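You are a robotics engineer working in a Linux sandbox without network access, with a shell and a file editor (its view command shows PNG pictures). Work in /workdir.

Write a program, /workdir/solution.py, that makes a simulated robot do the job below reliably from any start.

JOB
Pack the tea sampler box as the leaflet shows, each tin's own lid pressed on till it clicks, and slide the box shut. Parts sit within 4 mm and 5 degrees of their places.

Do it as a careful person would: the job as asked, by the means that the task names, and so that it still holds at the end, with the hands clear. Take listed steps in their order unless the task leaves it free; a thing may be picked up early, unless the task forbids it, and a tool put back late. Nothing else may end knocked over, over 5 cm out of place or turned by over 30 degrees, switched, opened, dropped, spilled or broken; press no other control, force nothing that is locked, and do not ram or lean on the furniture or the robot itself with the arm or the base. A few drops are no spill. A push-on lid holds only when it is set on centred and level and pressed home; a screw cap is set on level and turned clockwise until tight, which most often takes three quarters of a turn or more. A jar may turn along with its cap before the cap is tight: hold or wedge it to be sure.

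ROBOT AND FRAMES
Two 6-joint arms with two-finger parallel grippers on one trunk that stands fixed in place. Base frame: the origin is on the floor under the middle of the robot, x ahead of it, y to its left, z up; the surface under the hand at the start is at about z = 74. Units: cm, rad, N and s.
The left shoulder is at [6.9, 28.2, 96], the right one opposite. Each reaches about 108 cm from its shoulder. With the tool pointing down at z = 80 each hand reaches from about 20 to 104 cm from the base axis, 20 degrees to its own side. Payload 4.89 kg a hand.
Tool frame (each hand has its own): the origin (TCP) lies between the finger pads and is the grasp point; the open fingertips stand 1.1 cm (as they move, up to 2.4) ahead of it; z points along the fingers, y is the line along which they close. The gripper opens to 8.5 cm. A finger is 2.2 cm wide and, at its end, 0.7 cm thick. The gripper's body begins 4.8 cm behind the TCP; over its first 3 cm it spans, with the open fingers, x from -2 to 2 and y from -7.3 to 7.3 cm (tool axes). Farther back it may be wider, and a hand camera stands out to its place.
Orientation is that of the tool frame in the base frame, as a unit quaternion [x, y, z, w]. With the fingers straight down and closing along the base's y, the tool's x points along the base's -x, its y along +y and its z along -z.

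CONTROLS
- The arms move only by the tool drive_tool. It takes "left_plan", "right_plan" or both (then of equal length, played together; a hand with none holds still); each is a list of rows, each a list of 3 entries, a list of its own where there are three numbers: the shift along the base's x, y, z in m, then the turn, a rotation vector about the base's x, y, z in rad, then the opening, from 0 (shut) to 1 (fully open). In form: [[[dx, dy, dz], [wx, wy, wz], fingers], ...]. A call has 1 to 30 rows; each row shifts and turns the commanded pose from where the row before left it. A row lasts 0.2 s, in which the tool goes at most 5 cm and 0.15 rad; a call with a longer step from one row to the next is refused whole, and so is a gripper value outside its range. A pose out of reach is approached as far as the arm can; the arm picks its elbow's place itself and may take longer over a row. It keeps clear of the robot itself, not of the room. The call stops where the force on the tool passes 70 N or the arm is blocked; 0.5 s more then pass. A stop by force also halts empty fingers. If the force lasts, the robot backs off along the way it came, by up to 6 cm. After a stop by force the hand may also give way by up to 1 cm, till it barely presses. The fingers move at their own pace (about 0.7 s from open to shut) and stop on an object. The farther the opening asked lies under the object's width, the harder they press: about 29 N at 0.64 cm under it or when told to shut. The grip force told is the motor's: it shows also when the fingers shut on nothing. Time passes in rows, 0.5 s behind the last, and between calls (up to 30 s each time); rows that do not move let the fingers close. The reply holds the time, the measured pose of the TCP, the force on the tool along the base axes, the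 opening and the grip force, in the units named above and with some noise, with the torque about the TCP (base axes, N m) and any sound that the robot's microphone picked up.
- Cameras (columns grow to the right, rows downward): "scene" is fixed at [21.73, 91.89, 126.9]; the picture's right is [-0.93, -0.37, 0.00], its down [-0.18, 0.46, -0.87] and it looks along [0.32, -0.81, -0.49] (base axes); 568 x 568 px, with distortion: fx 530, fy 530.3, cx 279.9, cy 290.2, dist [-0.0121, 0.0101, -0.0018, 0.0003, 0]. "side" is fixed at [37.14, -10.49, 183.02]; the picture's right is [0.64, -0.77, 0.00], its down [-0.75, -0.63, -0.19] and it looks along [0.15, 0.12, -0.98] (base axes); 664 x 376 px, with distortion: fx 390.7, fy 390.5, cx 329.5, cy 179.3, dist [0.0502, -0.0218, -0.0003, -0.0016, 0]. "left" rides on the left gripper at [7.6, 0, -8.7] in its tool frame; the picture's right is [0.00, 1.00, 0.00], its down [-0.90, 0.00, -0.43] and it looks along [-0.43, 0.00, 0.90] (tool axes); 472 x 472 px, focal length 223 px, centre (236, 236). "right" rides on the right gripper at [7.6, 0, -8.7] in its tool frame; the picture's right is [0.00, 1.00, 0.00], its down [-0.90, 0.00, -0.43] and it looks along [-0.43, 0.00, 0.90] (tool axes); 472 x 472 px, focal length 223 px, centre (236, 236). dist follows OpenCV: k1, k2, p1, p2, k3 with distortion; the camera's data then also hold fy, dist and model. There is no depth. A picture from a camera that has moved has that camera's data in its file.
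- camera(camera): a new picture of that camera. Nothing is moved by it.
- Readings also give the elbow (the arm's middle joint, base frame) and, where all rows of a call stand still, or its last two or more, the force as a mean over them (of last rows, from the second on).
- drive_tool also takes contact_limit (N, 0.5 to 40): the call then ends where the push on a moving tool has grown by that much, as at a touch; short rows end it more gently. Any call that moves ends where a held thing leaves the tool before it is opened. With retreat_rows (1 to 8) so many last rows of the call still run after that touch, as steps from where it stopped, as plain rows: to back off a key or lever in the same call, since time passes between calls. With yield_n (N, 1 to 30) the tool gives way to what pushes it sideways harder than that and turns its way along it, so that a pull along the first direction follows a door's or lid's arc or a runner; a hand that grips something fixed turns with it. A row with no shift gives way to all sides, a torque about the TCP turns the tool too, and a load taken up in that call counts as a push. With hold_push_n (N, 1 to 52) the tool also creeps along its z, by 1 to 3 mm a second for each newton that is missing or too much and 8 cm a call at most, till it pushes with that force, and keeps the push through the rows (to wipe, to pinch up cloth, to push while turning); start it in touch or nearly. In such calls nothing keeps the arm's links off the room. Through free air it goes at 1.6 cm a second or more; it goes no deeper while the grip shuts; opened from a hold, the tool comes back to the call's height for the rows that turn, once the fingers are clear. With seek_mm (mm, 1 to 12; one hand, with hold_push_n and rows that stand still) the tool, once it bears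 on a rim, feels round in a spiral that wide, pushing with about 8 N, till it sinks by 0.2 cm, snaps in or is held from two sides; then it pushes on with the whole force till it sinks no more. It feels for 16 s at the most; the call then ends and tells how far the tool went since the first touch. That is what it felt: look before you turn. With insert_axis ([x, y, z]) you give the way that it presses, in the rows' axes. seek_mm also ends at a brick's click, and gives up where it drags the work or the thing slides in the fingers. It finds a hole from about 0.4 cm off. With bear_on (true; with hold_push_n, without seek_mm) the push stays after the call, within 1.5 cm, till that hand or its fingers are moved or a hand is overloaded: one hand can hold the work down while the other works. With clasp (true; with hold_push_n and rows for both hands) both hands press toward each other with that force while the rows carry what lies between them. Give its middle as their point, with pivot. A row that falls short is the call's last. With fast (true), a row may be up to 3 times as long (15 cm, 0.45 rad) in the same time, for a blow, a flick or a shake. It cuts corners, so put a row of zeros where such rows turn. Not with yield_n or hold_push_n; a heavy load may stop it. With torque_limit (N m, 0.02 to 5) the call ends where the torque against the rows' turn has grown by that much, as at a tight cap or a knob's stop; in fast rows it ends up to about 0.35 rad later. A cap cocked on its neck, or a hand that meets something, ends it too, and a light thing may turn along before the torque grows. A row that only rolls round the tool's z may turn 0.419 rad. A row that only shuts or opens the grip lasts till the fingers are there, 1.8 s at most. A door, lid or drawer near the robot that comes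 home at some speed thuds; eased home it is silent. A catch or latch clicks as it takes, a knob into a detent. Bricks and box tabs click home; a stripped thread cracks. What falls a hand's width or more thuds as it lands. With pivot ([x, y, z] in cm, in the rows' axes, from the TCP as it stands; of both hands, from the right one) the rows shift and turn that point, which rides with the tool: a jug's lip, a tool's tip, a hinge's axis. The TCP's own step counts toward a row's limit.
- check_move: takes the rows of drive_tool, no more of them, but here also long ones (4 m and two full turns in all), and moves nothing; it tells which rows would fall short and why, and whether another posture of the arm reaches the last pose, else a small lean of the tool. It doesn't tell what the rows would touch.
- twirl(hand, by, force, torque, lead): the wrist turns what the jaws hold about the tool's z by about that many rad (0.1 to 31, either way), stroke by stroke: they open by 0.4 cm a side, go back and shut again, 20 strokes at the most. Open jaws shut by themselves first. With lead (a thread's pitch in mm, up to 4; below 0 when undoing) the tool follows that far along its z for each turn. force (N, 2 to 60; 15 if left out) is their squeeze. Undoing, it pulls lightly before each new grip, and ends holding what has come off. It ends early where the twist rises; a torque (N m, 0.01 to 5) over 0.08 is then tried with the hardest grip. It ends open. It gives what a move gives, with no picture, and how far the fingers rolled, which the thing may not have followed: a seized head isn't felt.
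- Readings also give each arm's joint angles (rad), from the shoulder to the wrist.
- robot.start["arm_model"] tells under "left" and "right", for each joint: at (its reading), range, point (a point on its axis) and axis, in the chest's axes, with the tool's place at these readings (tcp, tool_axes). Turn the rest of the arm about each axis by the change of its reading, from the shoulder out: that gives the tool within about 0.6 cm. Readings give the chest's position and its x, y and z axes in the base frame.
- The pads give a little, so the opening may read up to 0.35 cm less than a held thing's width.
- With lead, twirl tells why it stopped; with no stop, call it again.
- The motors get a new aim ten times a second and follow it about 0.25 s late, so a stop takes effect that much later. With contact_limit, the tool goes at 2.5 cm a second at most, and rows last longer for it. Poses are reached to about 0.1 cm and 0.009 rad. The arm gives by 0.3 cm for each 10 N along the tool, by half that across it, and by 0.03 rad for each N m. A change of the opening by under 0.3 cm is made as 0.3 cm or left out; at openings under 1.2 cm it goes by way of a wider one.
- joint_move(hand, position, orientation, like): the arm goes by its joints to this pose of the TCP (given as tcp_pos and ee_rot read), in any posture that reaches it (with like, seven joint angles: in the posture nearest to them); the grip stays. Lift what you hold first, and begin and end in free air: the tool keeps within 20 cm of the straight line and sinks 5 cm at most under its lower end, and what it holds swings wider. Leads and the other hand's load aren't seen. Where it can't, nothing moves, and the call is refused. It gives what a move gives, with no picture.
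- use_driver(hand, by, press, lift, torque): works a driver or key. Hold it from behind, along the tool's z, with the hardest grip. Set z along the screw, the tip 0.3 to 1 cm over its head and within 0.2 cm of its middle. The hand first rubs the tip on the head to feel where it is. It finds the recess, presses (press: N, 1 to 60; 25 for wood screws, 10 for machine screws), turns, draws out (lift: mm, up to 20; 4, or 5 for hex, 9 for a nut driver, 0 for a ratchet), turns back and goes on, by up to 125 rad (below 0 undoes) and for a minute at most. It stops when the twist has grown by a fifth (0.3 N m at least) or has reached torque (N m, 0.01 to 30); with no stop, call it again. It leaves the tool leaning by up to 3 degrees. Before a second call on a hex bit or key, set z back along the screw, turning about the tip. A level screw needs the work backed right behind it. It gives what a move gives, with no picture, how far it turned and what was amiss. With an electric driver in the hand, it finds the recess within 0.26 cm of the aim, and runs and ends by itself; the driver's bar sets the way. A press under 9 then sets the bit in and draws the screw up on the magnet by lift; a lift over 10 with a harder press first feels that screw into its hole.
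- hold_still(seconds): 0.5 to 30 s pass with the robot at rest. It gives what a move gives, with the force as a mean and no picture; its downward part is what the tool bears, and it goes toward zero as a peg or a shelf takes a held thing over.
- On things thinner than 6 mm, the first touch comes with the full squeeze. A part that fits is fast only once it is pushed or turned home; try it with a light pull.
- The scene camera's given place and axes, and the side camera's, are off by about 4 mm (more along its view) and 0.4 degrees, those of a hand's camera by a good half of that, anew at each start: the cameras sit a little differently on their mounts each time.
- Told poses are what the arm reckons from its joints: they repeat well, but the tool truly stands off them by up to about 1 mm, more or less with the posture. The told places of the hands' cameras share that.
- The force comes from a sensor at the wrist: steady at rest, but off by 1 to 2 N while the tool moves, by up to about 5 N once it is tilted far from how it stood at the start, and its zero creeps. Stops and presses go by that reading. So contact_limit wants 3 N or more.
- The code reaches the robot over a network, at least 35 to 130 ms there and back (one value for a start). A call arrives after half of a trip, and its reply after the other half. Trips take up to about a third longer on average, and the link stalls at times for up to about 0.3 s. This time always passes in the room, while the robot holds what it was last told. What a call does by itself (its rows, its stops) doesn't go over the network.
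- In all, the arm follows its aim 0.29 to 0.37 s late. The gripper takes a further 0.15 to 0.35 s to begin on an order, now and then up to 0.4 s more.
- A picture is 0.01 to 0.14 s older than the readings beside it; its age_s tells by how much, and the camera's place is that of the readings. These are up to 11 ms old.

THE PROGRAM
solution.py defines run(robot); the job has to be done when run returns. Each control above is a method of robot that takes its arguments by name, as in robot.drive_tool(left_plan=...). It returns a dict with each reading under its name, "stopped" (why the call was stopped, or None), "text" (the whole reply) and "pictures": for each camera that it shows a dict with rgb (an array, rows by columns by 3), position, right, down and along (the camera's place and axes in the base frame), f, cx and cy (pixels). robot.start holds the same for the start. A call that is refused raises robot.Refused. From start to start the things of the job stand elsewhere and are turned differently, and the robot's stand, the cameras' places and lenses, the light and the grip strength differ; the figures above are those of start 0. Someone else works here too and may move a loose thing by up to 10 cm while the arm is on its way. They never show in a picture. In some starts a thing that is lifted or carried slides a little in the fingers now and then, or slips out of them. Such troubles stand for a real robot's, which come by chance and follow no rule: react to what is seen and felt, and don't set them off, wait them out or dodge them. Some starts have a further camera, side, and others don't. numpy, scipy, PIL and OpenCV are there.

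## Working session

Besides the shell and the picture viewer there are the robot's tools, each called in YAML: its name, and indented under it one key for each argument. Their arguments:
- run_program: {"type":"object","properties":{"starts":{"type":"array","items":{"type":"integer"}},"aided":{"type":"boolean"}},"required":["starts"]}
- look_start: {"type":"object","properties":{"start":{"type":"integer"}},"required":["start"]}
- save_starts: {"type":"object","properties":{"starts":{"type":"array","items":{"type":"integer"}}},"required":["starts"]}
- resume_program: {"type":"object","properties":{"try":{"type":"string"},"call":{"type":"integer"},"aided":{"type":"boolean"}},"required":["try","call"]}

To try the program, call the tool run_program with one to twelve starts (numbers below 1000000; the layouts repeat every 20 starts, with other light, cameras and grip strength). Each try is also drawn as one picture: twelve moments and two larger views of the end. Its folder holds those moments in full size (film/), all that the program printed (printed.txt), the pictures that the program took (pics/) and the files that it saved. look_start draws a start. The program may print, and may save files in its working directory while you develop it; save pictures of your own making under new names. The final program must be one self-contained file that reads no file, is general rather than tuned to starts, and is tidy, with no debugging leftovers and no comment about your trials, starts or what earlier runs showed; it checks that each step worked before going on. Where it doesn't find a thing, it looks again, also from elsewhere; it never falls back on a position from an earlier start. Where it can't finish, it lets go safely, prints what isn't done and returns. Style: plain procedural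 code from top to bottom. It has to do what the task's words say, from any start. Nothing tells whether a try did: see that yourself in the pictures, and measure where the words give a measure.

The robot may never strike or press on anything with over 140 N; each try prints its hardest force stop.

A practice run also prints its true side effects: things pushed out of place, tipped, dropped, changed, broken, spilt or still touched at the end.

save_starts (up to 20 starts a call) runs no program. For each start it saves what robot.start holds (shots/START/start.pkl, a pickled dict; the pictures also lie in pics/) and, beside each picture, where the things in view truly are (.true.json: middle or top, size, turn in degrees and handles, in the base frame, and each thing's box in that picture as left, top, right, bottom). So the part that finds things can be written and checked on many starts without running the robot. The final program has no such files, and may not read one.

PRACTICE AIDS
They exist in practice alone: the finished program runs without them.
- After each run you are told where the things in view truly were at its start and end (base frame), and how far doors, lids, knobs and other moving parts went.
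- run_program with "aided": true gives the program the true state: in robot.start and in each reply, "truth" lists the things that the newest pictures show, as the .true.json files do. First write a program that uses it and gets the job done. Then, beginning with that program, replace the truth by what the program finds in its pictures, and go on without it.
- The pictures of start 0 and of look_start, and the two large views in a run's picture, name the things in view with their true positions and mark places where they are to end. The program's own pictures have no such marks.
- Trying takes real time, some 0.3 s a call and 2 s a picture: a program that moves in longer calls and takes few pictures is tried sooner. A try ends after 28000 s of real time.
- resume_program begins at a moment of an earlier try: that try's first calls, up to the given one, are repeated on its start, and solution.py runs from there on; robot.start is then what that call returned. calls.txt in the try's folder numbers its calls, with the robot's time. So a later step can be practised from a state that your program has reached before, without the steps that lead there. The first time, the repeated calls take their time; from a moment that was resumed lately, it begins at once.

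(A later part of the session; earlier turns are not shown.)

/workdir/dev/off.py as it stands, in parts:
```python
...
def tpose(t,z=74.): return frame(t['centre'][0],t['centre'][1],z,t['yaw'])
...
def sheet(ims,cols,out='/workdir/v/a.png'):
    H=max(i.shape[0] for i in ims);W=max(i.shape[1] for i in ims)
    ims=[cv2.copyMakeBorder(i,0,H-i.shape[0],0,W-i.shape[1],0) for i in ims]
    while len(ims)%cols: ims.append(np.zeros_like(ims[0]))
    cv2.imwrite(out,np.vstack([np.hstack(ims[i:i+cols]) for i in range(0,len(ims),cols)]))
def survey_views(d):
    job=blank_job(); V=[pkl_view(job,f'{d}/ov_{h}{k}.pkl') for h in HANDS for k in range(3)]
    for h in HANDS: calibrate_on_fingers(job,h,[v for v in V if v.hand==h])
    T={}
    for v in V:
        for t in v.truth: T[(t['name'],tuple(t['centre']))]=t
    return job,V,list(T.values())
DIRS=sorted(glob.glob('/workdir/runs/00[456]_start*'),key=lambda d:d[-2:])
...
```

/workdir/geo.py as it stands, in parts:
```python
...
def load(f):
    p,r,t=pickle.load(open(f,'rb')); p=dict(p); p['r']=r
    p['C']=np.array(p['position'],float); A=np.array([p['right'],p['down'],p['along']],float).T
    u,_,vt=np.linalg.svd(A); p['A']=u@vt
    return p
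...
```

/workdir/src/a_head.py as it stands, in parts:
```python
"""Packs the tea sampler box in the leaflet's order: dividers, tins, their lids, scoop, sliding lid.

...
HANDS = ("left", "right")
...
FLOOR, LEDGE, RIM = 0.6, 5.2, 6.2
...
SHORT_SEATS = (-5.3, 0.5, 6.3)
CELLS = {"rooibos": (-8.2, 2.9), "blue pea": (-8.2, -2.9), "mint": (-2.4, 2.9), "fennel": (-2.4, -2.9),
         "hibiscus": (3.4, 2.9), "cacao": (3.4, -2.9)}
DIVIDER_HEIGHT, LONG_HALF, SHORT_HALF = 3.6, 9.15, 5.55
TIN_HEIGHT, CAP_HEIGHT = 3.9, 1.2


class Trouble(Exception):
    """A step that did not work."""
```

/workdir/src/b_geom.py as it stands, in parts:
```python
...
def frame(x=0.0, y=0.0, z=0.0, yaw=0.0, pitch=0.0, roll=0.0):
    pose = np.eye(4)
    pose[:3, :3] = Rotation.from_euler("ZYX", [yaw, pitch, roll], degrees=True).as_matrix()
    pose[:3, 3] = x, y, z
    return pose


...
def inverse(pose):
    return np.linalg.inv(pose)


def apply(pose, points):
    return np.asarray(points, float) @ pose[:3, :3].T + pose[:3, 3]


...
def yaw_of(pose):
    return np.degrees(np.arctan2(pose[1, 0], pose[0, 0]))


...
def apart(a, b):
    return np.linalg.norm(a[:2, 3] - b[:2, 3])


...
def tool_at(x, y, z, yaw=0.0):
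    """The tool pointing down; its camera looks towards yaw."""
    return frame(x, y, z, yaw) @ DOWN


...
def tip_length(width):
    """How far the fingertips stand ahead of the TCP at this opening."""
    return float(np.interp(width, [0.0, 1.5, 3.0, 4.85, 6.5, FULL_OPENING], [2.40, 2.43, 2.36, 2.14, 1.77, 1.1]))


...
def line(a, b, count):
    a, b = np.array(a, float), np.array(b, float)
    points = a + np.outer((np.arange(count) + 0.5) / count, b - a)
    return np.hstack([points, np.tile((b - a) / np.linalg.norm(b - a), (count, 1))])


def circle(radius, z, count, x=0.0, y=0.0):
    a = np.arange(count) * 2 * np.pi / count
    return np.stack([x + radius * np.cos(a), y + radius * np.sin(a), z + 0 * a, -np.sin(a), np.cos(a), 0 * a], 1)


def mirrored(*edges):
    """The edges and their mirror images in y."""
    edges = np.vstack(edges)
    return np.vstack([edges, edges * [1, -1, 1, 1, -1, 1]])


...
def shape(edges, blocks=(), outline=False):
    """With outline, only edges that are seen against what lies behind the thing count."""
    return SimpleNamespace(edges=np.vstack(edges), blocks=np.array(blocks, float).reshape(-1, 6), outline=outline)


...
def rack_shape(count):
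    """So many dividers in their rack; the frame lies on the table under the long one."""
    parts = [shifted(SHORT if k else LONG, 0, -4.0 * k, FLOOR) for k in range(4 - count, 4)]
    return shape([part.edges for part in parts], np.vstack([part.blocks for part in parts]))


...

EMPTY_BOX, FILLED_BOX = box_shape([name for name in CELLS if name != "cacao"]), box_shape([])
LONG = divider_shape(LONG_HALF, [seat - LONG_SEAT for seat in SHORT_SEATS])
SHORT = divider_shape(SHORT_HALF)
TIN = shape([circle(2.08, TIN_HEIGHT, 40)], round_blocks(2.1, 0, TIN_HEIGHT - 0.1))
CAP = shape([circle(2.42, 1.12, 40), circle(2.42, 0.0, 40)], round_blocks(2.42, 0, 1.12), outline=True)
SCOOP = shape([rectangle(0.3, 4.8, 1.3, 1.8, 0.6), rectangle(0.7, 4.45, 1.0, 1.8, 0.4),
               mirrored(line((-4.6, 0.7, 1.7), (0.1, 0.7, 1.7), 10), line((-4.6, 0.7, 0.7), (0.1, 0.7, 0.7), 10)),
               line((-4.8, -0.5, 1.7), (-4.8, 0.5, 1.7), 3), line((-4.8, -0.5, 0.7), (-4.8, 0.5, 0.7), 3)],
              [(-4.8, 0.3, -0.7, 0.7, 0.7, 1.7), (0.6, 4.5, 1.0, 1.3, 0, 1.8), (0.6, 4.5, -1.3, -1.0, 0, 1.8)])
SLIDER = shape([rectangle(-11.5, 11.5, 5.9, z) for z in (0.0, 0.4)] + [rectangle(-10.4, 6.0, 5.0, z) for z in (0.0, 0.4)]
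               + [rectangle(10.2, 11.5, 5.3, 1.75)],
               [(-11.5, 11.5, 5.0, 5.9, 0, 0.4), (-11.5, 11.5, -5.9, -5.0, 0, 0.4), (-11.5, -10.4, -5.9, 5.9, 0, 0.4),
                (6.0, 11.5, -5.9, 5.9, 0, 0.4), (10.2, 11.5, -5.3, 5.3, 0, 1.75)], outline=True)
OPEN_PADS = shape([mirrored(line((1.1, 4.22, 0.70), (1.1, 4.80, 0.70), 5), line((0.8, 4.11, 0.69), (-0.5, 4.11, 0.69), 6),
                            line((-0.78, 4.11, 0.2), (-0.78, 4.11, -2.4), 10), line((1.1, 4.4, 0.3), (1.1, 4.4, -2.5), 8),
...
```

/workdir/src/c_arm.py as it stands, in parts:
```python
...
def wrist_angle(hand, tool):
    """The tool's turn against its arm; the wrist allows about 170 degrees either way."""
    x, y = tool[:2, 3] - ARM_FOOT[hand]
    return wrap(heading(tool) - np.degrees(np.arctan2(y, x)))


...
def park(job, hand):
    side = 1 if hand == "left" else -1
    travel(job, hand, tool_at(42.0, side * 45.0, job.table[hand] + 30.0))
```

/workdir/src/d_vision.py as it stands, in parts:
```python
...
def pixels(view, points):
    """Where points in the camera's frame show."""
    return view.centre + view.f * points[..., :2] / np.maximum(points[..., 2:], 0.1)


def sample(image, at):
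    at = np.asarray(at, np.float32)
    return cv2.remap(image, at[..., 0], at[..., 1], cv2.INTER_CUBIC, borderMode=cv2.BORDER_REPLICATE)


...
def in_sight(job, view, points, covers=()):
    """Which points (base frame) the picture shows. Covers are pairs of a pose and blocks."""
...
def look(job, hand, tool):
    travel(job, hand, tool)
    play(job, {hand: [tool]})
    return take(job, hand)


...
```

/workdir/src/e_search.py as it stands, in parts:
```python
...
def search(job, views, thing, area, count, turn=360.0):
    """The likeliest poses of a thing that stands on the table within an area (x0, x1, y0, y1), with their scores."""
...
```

View /workdir/v/a.png

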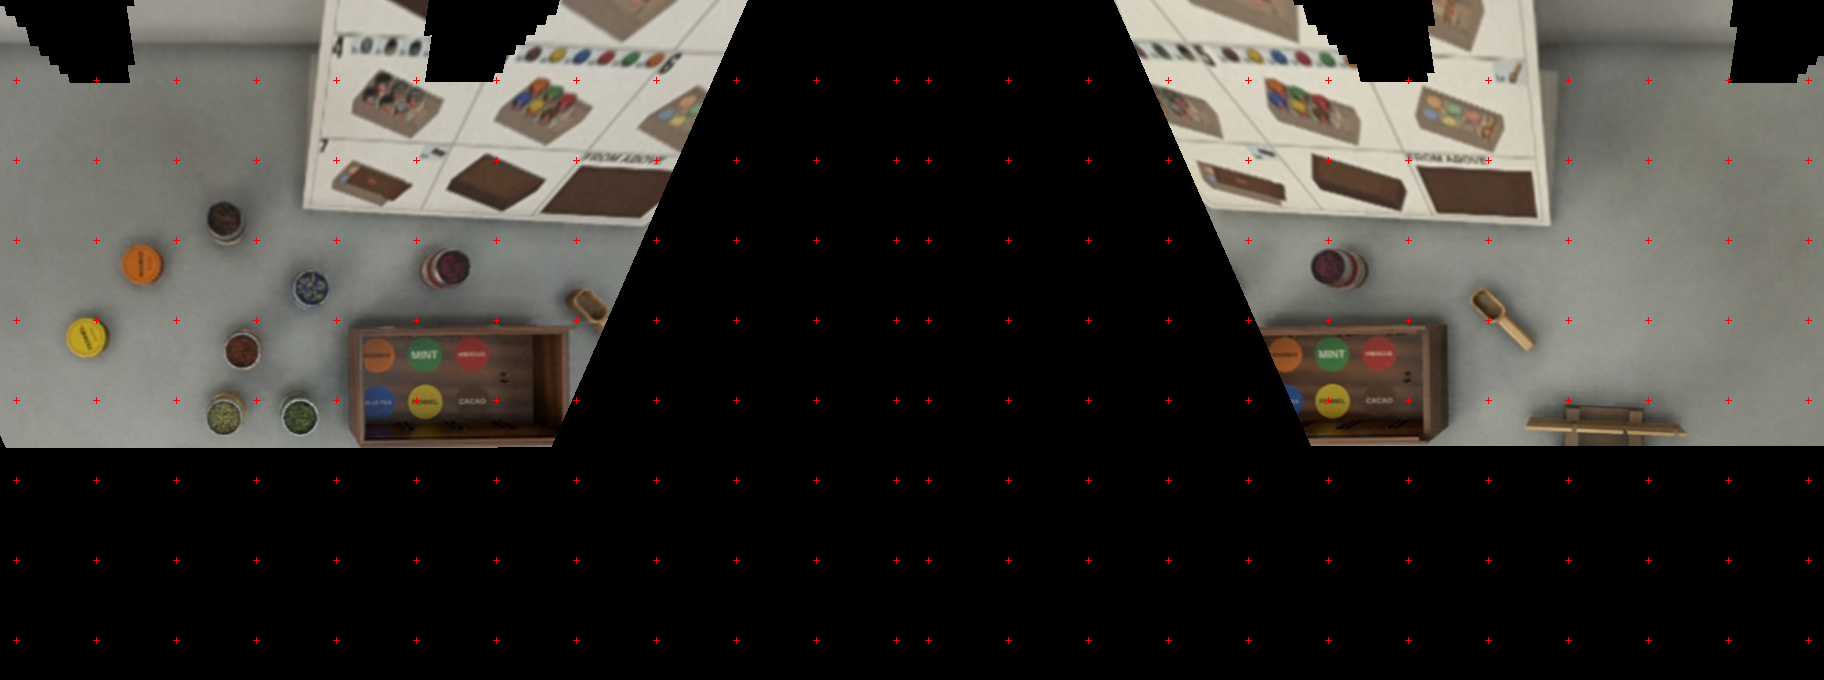

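```bash
cd /workdir && cat > t7.py <<'EOF'
exec(open('dev/off.py').read())
R=pickle.load(open('v/round0.pkl','rb'))+pickle.load(open('v/round1.pkl','rb'))
A=np.full((600,1200,3),255,np.uint8)
def dot(k,x,y,c,s): cv2.circle(A,(int(600*k+230+x*s),int(230-y*s)),3,np.clip(c[::-1]*128,0,255).tolist(),-1)
for k in (0,1): cv2.drawMarker(A,(600*k+230,230),(0,0,0),0,30)
for r in R:
    if r[1]=='lid' and r[3]>.5 and not r[2].endswith('tin'):
        C=np.array([c[2] for c in r[6]]); L=C**2.2
        k=C.min(1).argmin()
        for c,l in zip(C,L): dot(0,l[0]-l[1],l[2]-l[1],c,110)
        dot(1,C[k,0]-C[k,1],C[k,2]-C[k,1],C[k],260)
        if C[k].min()>.8: print(r[0],r[2],r[5],[(round(c[0]),[round(float(x),2) for x in c[2]]) for c in r[6]])
cv2.imwrite('v/a.png',A)
job,V,T=survey_views(DIRS[0])
for lean in (40,45,50,55,60,65,70):
    a=np.radians(lean); top=(20*np.cos(a),20.9,20*np.sin(a))
    th=shape([line((0,-20.5,.1),(0,20.5,.1),60),mirrored(line((0,20.9,.1),top,40))])
    p,s=fit(job,V,th,frame(83,3.1,74,-2.8),[.5,.5,0,0,0,.02],(4,2.5,1.5)); print(lean,round(s,2),p[:3,3],yaw_of(p))
EOF
python3 t7.py
```

```text
22 hibiscus lid [38.701 24.629] [(3, [1.57, 1.03, 1.15])]
30 mint lid [46.08  22.684] [(11, [0.8, 1.24, 0.87]), (12, [1.51, 1.85, 1.78])]
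36 mint lid [41.38  23.117] [(6, [1.09, 1.35, 1.21]), (17, [0.97, 1.31, 1.06])]
23 - [36.863 22.16 ] [(7, [1.72, 1.68, 1.59])]
27 hibiscus lid [33.329 29.584] [(7, [1.46, 0.8, 0.82])]
37 mint lid [36.976 21.855] [(7, [1.69, 2.04, 1.96])]
37 - [29.336 27.266] [(12, [1.47, 1.34, 1.32])]
40 0.81 [82.775  3.177 74.   ] -2.9521368139125315
45 0.83 [82.775  3.187 74.   ] -2.939494353559116
50 0.88 [82.775  3.188 74.   ] -2.9046471019108915
55 0.94 [82.776  3.159 74.   ] -2.9205888381395853
60 0.77 [82.779  3.209 74.   ] -2.863705970617848
65 0.71 [82.775  3.039 74.   ] -2.9017303478920793
70 0.83 [82.783  3.338 74.   ] -2.9502568505252325
```

View /workdir/v/a.png

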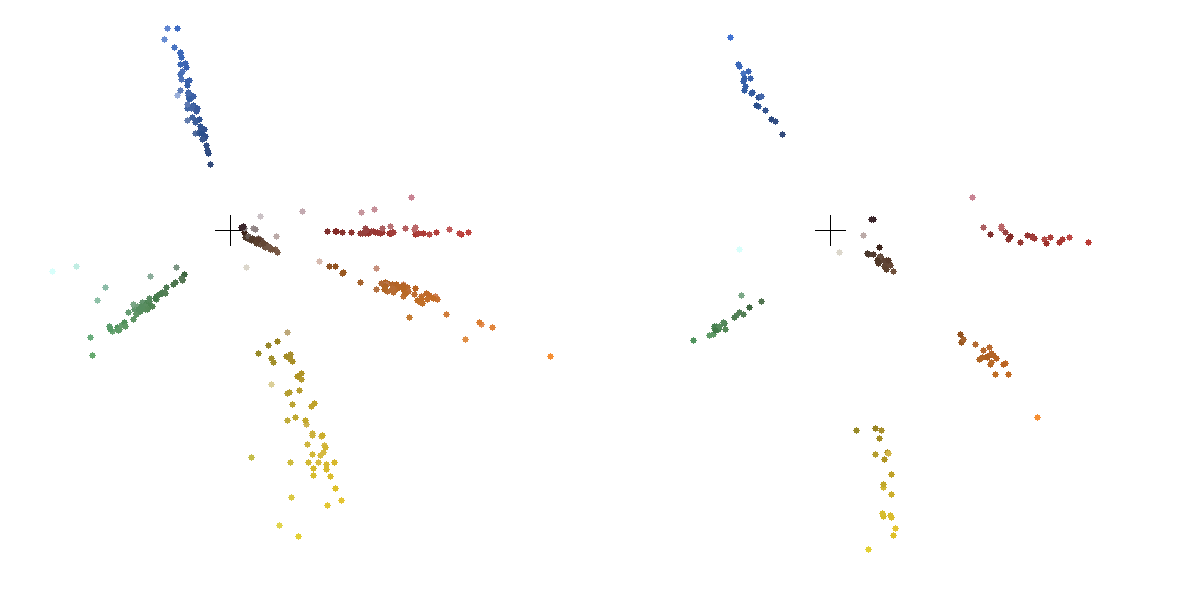

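```bash
cd /workdir && python3 - <<'EOF'
p='/workdir/src/b_geom.py'; s=open(p).read()
s=s.replace('''OPEN_PADS =''','''LEAFLET = shape([line((0.2, -20.8, 0.25), (0.2, 20.8, 0.25), 60), mirrored(line((0, 20.9, 0.1), (11.5, 20.9, 16.4), 30))],
                [(0.7 * z + 0.5, 22, -20.7, 20.7, z, z + 1) for z in range(28)])
OPEN_PADS =''')
s=s.replace('''EMPTY_BOX, FILLED_BOX =''','''def hand_points(width):
    """Corners of the fingers, the gripper's body, its camera and the wrist."""
    y, tip = width / 2, tip_length(width)
    corners = [(1.1, y, tip), (1.1, y + 0.65, tip), (0.0, y + 0.65, tip), (0.73, y + 1.3, tip - 0.65),
               (0.0, y + 1.3, tip - 0.65), (0.73, y + 1.3, tip - 3), (1.8, y + 2.2, tip - 4.4), (2.0, 7.3, -4.8),
               (2.0, 7.3, -7.8), (4.0, 4.0, -14.0), (6.0, 0.0, -22.0), (0.0, 6.0, -22.0)]
    points = [(a * x, b * y, z) for x, y, z in corners for a in (1, -1) for b in (1, -1)]
    return np.array(points + [(x, y, z) for x, z in ((7.0, -6.5), (11.0, -9.0)) for y in (-3, 3)])


EMPTY_BOX, FILLED_BOX =''')
open(p,'w').write(s)

p='/workdir/src/a_head.py'; s=open(p).read()
s=s.replace('''TIN_HEIGHT, CAP_HEIGHT = 3.9, 1.2
''','''TIN_HEIGHT, CAP_HEIGHT = 3.9, 1.2

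# Colours as log(red / green) and log(blue / green), with the table as grey. A tin is known by its tea.
COLOURS = {"rooibos tin": (0.48, -0.21), "blue pea tin": (-0.03, 0.12), "mint tin": (-0.09, -0.34),
           "fennel tin": (0.03, -0.34), "hibiscus tin": (0.42, 0.13), "cacao tin": (0.21, -0.09),
           "rooibos cap": (0.55, -0.92), "blue pea cap": (-0.5, 0.54), "mint cap": (-0.48, -0.4),
           "fennel cap": (0.14, -1.27), "hibiscus cap": (0.95, -0.05), "cacao cap": (0.33, -0.24)}
DIVIDERS = ("long divider", "first short divider", "second short divider", "third short divider")
WORK_AREA = (24, 100, -54, 64)
''')
open(p,'w').write(s)
EOF
cat >> src/e_search.py <<'EOF'
def shape_of(name):
    kinds = {"tin": TIN, "cap": CAP, "scoop": SCOOP, "lid": SLIDER, "divider": LONG if name == DIVIDERS[0] else SHORT}
    return kinds[name.split()[-1]]


def best_fit(job, views, thing, area, turn=360.0):
    """The pose of a thing within an area, and how sure it is (0 to 1)."""
    best = None, 0.0
    for pose, score in search(job, views, thing, area, 3, turn):
        pose, support = fit(job, views, thing, pose, [0.5, 0.5, 0, 0, 0, 0.05 * (turn > 0)])
        best = max(best, (pose, (score + support) / 2), key=lambda found: found[1])
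    return best


def around(pose, reach):
    x, y = pose[:2, 3]
    return x - reach, x + reach, y - reach, y + reach


def colours_at(job, view, points):
    points = points[in_sight(job, view, points)]
    return sample(view.rgb, pixels(view, apply(inverse(eye(job, view)), points))[None])[0] if len(points) else points


def tint(job, views, pose, z):
    """The colour on top of a round thing, from the view with the least glare."""
    points = apply(pose, np.vstack([circle(radius, z, 12)[:, :3] for radius in (0.6, 1.0, 1.4)]))
    seen = [colours_at(job, view, points) / job.grey[view.hand] for view in views]
    colours = [np.median(colours, 0) for colours in seen if len(colours) == len(points)] or [np.ones(3)]
    red, green, blue = np.log(min(colours, key=min) + 0.03)
    return np.array([red - green, blue - green])


def over_box(job, pose):
    x, y, _ = np.abs(apply(inverse(job.box), pose[:3, 3]))
    return x < 12.5 and y < 7.5


def find_round_things(job, views, names):
    """Shares out the round things in the views among the named tins and caps."""
    spots = []
    for kind, thing, z in (("tin", TIN, TIN_HEIGHT - 0.5), ("cap", CAP, CAP_HEIGHT)):
        for pose, score in search(job, views, thing, WORK_AREA, 40, 0.0):
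            if score > 0.33 and not over_box(job, pose):
                spot = next((spot for spot in spots if any(apart(pose, seen[0]) < 3.5 for seen in spot.values())), None)
                if spot is None:
                    spots.append(spot := {})
                spot.setdefault(kind, (pose, score, tint(job, views, pose, z)))
    costs = np.zeros((len(names), len(spots) + len(names)))
    for row, name in enumerate(names):
        for column, spot in enumerate(spots):
            _, score, colour = spot.get(name[-3:], (None, 0.0, np.zeros(2)))
            mismatch = np.linalg.norm(colour - COLOURS[name]) / (0.25 if name.endswith("tin") else 1.2)
            costs[row, column] = 0.3 * mismatch ** 2 - score + (0.25 if name.endswith("tin") else 0.35)
    return {names[row]: spots[column][names[row][-3:]][0]
            for row, column in zip(*linear_sum_assignment(costs)) if costs[row, column] < 0}


def find_loose_things(job, views):
    """Updates the places of all parts that are still to be packed; None where one is not seen."""
    found = find_round_things(job, views, [name for name in job.loose if name in COLOURS])
    dividers = [name for name in DIVIDERS if name in job.loose]
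    if dividers:
        rack, sure = best_fit(job, views, rack_shape(len(dividers)), WORK_AREA)
        found.update({name: rack @ frame(0, -4.0 * DIVIDERS.index(name), FLOOR) for name in dividers if sure > 0.55})
    for name in {"scoop", "sliding lid"} & set(job.loose):
        pose, sure = best_fit(job, views, shape_of(name), WORK_AREA)
        found[name] = pose if sure > 0.5 else None
    job.loose = {name: found.get(name) for name in job.loose}


def overview(job, hand, shift):
    """Pictures of this hand's half of the table."""
    side = 1 if hand == "left" else -1
    views = [look(job, hand, tool_at(x + shift, side * (y - shift), job.table[hand] + 35.0))
             for x, y in ((78, 24), (64, 33), (50, 20), (37, 32))]
    park(job, hand)
    return views


def table_colour(job, views):
    points = np.array([(x, y, job.table[views[0].hand]) for x in range(45, 75, 2) for y in range(-35, 36, 2)])
    return np.median(np.vstack([colours_at(job, view, points) for view in views]), 0)


EOF
cat > t8.py <<'EOF'
exec(open('dev/off.py').read())
for d in DIRS[int(sys.argv[1])::2]:
    job,V,T=survey_views(d)
    job.grey={h:table_colour(job,[v for v in V if v.hand==h]) for h in HANDS}
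    job.box,sb=best_fit(job,V,EMPTY_BOX,WORK_AREA)
    lf,sl=best_fit(job,V,LEAFLET,(job.box[0,3],100,-40,40))
    job.loose=dict.fromkeys([*DIVIDERS,*COLOURS,'scoop','sliding lid'])
    find_loose_things(job,V)
    err=[]
    for t in T:
        n=t['name'].replace('caddy ','')
        if n.endswith(' lid') and n!='sliding lid': n=n[:-3]+'cap'
        if n in job.loose: err.append((99 if job.loose[n] is None else round(apart(job.loose[n],tpose(t)),2),n))
    print(d[-2:],round(sb,2),'leaflet',round(sl,2),lf[:2,3].round(1),round(yaw_of(lf)),apply(inverse(job.box),lf[:3,3]).round(1),max(err),[n for n,p in job.loose.items() if p is None],[job.loose[n+' cap'][:2,3].round().tolist() for n in ('blue pea','fennel','cacao') if job.loose[n+' cap'] is not None],flush=True)
EOF
(python3 t8.py 0 > v/o0.txt 2>&1 & python3 t8.py 1 > v/o1.txt 2>&1; wait; sort v/o0.txt v/o1.txt)
```

```text
20 0.73 leaflet 0.78 [82.5  2.1] -3 [ 4.9 19.6  0. ] (np.float64(0.36), 'rooibos cap') [] [[49.0, 30.0], [68.0, 50.0], [50.0, 40.0]]
21 0.59 leaflet 0.72 [ 88.  -14.5] 1 [15.3 -0.5  0. ] (np.float64(0.57), 'mint cap') [] [[55.0, 10.0], [55.0, 37.0], [66.0, 16.0]]
22 0.63 leaflet 0.78 [ 80.1 -15.2] 1 [11.7 18.1  0. ] (np.float64(0.42), 'mint tin') [] [[50.0, 38.0], [54.0, 14.0], [53.0, 47.0]]
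23 0.76 leaflet 0.79 [76.1 -6.3] 2 [-2.4 20.6  0. ] (np.float64(25.04), 'rooibos cap') [] [[44.0, 12.0], [46.0, 30.0], [37.0, 22.0]]
24 0.69 leaflet 0.74 [ 81.8 -17.3] -4 [-11.1 -19.4   0. ] (np.float64(0.42), 'mint tin') [] [[58.0, 20.0], [46.0, 38.0], [76.0, 20.0]]
25 0.77 leaflet 0.83 [85.1 -8.5] 1 [ 0.9 19.5  0. ] (np.float64(0.36), 'hibiscus tin') [] [[54.0, 36.0], [76.0, 16.0], [78.0, 8.0]]
26 0.61 leaflet 0.71 [89.3 -3.5] 4 [ 8.1 12.1  0. ] (np.float64(0.41), 'mint cap') [] [[58.0, 21.0], [68.0, 22.0], [82.0, 24.0]]
27 0.77 leaflet 0.8 [70.5 -7. ] -1 [10.8 10.8  0. ] (np.float64(0.41), 'rooibos cap') [] [[30.0, 46.0], [38.0, 46.0], [38.0, 38.0]]
28 0.64 leaflet 0.65 [ 76.3 -11. ] 1 [  4.4 -13.8   0. ] (np.float64(0.3), 'cacao tin') [] [[38.0, 14.0], [48.0, 28.0], [54.0, 8.0]]
29 0.74 leaflet 0.83 [ 90.7 -10.3] 7 [15.9 18.5  0. ] (np.float64(0.36), 'rooibos tin') [] [[78.0, 30.0], [83.0, 50.0], [69.0, 34.0]]
30 0.73 leaflet 0.86 [81.2  1.6] 3 [ -0.8 -19.6   0. ] (np.float64(0.32), 'fennel tin') [] [[41.0, 53.0], [52.0, 46.0], [63.0, 33.0]]
31 0.73 leaflet 0.82 [ 77.  -22.4] -2 [16.1 14.5  0. ] (np.float64(0.28), 'hibiscus cap') [] [[46.0, 8.0], [53.0, 16.0], [70.0, 18.0]]
32 0.7 leaflet 0.75 [ 77.1 -20.1] 1 [24. 12.  0.] (np.float64(0.42), 'fennel tin') [] [[67.0, 40.0], [38.0, 29.0], [88.0, 12.0]]
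33 0.71 leaflet 0.82 [90.3  1.3] -2 [ 3.4 19.9  0. ] (np.float64(0.36), 'rooibos cap') [] [[85.0, 21.0], [78.0, 26.0], [62.0, 30.0]]
34 0.65 leaflet 0.83 [ 78.5 -16.7] -12 [ 7.2 16.5  0. ] (np.float64(0.32), 'cacao tin') [] [[80.0, 24.0], [71.0, 22.0], [58.0, 26.0]]
35 0.76 leaflet 0.71 [86.4 -5.9] -2 [-4.5 21.7  0. ] (np.float64(0.36), 'hibiscus cap') [] [[66.0, 40.0], [46.0, 38.0], [56.0, 40.0]]
36 0.76 leaflet 0.75 [73.5 -3.5] -7 [ 7.2 13.4  0. ] (np.float64(0.36), 'rooibos cap') [] [[68.0, 50.0], [40.0, 53.0], [56.0, 24.0]]
37 0.71 leaflet 0.61 [71.7  0.2] 4 [ 5.8 10.2  0. ] (np.float64(0.28), 'rooibos tin') [] [[68.0, 29.0], [38.0, 46.0], [30.0, 28.0]]
38 0.72 leaflet 0.81 [ 76.  -16.5] 1 [-10.9 -18.4   0. ] (np.float64(0.3), 'mint tin') [] [[43.0, 8.0], [40.0, 40.0], [45.0, 32.0]]
39 0.78 leaflet 0.8 [ 80.3 -10.7] 8 [12.8 11.5  0. ] (np.float64(0.3), 'rooibos tin') [] [[74.0, 46.0], [42.0, 34.0], [50.0, 41.0]]
```

```bash
cd /workdir && cat > t9.py <<'EOF'
exec(open('dev/off.py').read())
job,V,T=survey_views(DIRS[3])
print([(t['name'],t['centre']) for t in T if 'lid' in t['name']])
sheet([np.clip(v.rgb[:330,:,::-1],0,255).astype(np.uint8) for v in V[:3]],3)
def gap(points,pose,blocks):
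    q=apply(inverse(pose),points)[:,None]
    d=np.maximum(blocks[None,:,0::2]-q,q-blocks[None,:,1::2])
    return (np.linalg.norm(np.maximum(d,0),axis=2)+np.minimum(d.max(2),0)).min()
L={20:(82.5,2.1,-3),21:(88,-14.5,1),22:(80.1,-15.2,1),23:(76.1,-6.3,2),24:(81.8,-17.3,-4),25:(85.1,-8.5,1),26:(89.3,-3.5,4),27:(70.5,-7,-1),28:(76.3,-11,1),29:(90.7,-10.3,7),30:(81.2,1.6,3),31:(77,-22.4,-2),32:(77.1,-20.1,1),33:(90.3,1.3,-2),34:(78.5,-16.7,-12),35:(86.4,-5.9,-2),36:(73.5,-3.5,-7),37:(71.7,.2,4),38:(76,-16.5,1),39:(80.3,-10.7,8)}
for d in DIRS:
    T={}
    for h in HANDS:
        for k in range(3):
            for t in pickle.load(open(f'{d}/ov_{h}{k}.pkl','rb'))[2]: T[t['name']]=t
    box=tpose(T['sampler box']); x,y,a=L[int(d[-2:])]; lf=frame(x,y,74,a); sl=tpose(T['sliding lid'])
    lid=box@frame(22.75,0,5.2)
    pts=apply(lid,SLIDER.edges[:,:3])
    tools=[lid@tool_at(10.85,0,2.9,a) for a in (90,-90)]; picks=[sl@tool_at(10.85,0,2.9,a) for a in (90,-90)]
    print(d[-2:],box[:2,3],round(yaw_of(box)),'lid-leaflet %.1f'%gap(pts,lf,LEAFLET.blocks),'hand',[round(gap(apply(t,hand_points(2.5)),lf,LEAFLET.blocks),1).item() for t in tools],'tcp',tools[0][:2,3].round(),'wristR',[round(wrist_angle('right',t)) for t in tools],'pick',picks[0][:2,3].round(),[round(wrist_angle('right',t)) for t in picks])
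EOF
python3 t9.py
```

```text
[('sliding lid', [38.4, -8.3, 74.9]), ('rooibos lid', [46.0, 29.4, 74.6]), ('mint lid', [36.1, 11.1, 74.6]), ('hibiscus lid', [53.6, 7.5, 74.6])]
20 [62.8  6.7] -89 lid-leaflet 13.4 hand [19.2, 16.2] tcp [ 63. -27.] wristR [-14, 166] pick [44. -2.] [-46, 134]
21 [ 73.3 -10.3] -14 lid-leaflet -0.4 hand [-0.4, -0.4] tcp [106. -18.] wristR [63, -117] pick [ 51. -19.] [-22, 158]
22 [62.1 -3.2] -91 lid-leaflet 13.5 hand [18.9, 16.1] tcp [ 62. -37.] wristR [-6, 174] pick [ 47. -18.] [-23, 157]
23 [55.8 -9.6] -88 lid-leaflet 15.6 hand [23.8, 21.4] tcp [ 57. -43.] wristR [3, -177] pick [ 39. -19.] [-32, 148]
24 [63.6 -4.2] 84 lid-leaflet 14.2 hand [26.3, 26.8] tcp [67. 29.] wristR [125, -55] pick [ 42. -22.] [-41, 139]
25 [65.7 -8. ] -89 lid-leaflet 14.6 hand [21.9, 18.8] tcp [ 66. -42.] wristR [1, -179] pick [ 51. -20.] [-17, 163]
26 [77.2  4.7] -91 lid-leaflet 8.3 hand [14.6, 12.4] tcp [ 77. -29.] wristR [-12, 168] pick [57. 11.] [124, -56]
27 [57.   0.2] -73 lid-leaflet 1.6 hand [5.8, 4.5] tcp [ 67. -32.] wristR [8, -172] pick [33. -5.] [-68, 112]
28 [ 61.9 -10.9] 72 lid-leaflet 3.6 hand [6.9, 10.8] tcp [72. 21.] wristR [118, -62] pick [ 42. -16.] [-31, 149]
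29 [73.2  6.8] -94 lid-leaflet 12.9 hand [21.3, 18.1] tcp [ 71. -27.] wristR [-17, 163] pick [54. -6.] [-47, 133]
30 [61.7  3.1] 88 lid-leaflet 13.0 hand [18.3, 21.1] tcp [63. 37.] wristR [124, -56] pick [45. -7.] [-42, 138]
31 [61.8 -6.8] -88 lid-leaflet 9.0 hand [13.5, 11.5] tcp [ 63. -40.] wristR [0, -180] pick [ 44. -25.] [-22, 158]
32 [61.4  1.6] -81 lid-leaflet 6.7 hand [10.9, 9.1] tcp [ 67. -32.] wristR [-1, 179] pick [ 46. -22.] [-22, 158]
33 [70.5  5.3] -92 lid-leaflet 15.1 hand [21.3, 18.2] tcp [ 69. -28.] wristR [-14, 166] pick [53. -9.] [-33, 147]
34 [ 61.6 -10.9] -85 lid-leaflet 6.4 hand [11.7, 8.8] tcp [ 65. -44.] wristR [7, -173] pick [46.  1.] [131, -49]
35 [ 65. -12.] -86 lid-leaflet 14.8 hand [24.0, 21.8] tcp [ 67. -46.] wristR [7, -173] pick [50. -4.] [136, -44]
36 [60.1  3.7] -90 lid-leaflet 6.9 hand [12.0, 9.7] tcp [ 60. -30.] wristR [-13, 167] pick [42. -6.] [-45, 135]
37 [61.4  5.9] -89 lid-leaflet 6.6 hand [12.8, 10.8] tcp [ 62. -28.] wristR [-13, 167] pick [49. -1.] [23, -157]
38 [57.3 -5.9] 91 lid-leaflet 13.9 hand [26.1, 26.5] tcp [57. 28.] wristR [127, -53] pick [41. -3.] [125, -55]
39 [67.3  0.5] -83 lid-leaflet 7.4 hand [12.2, 10.3] tcp [ 71. -33.] wristR [-1, 179] pick [ 45. -11.] [-46, 134]
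```

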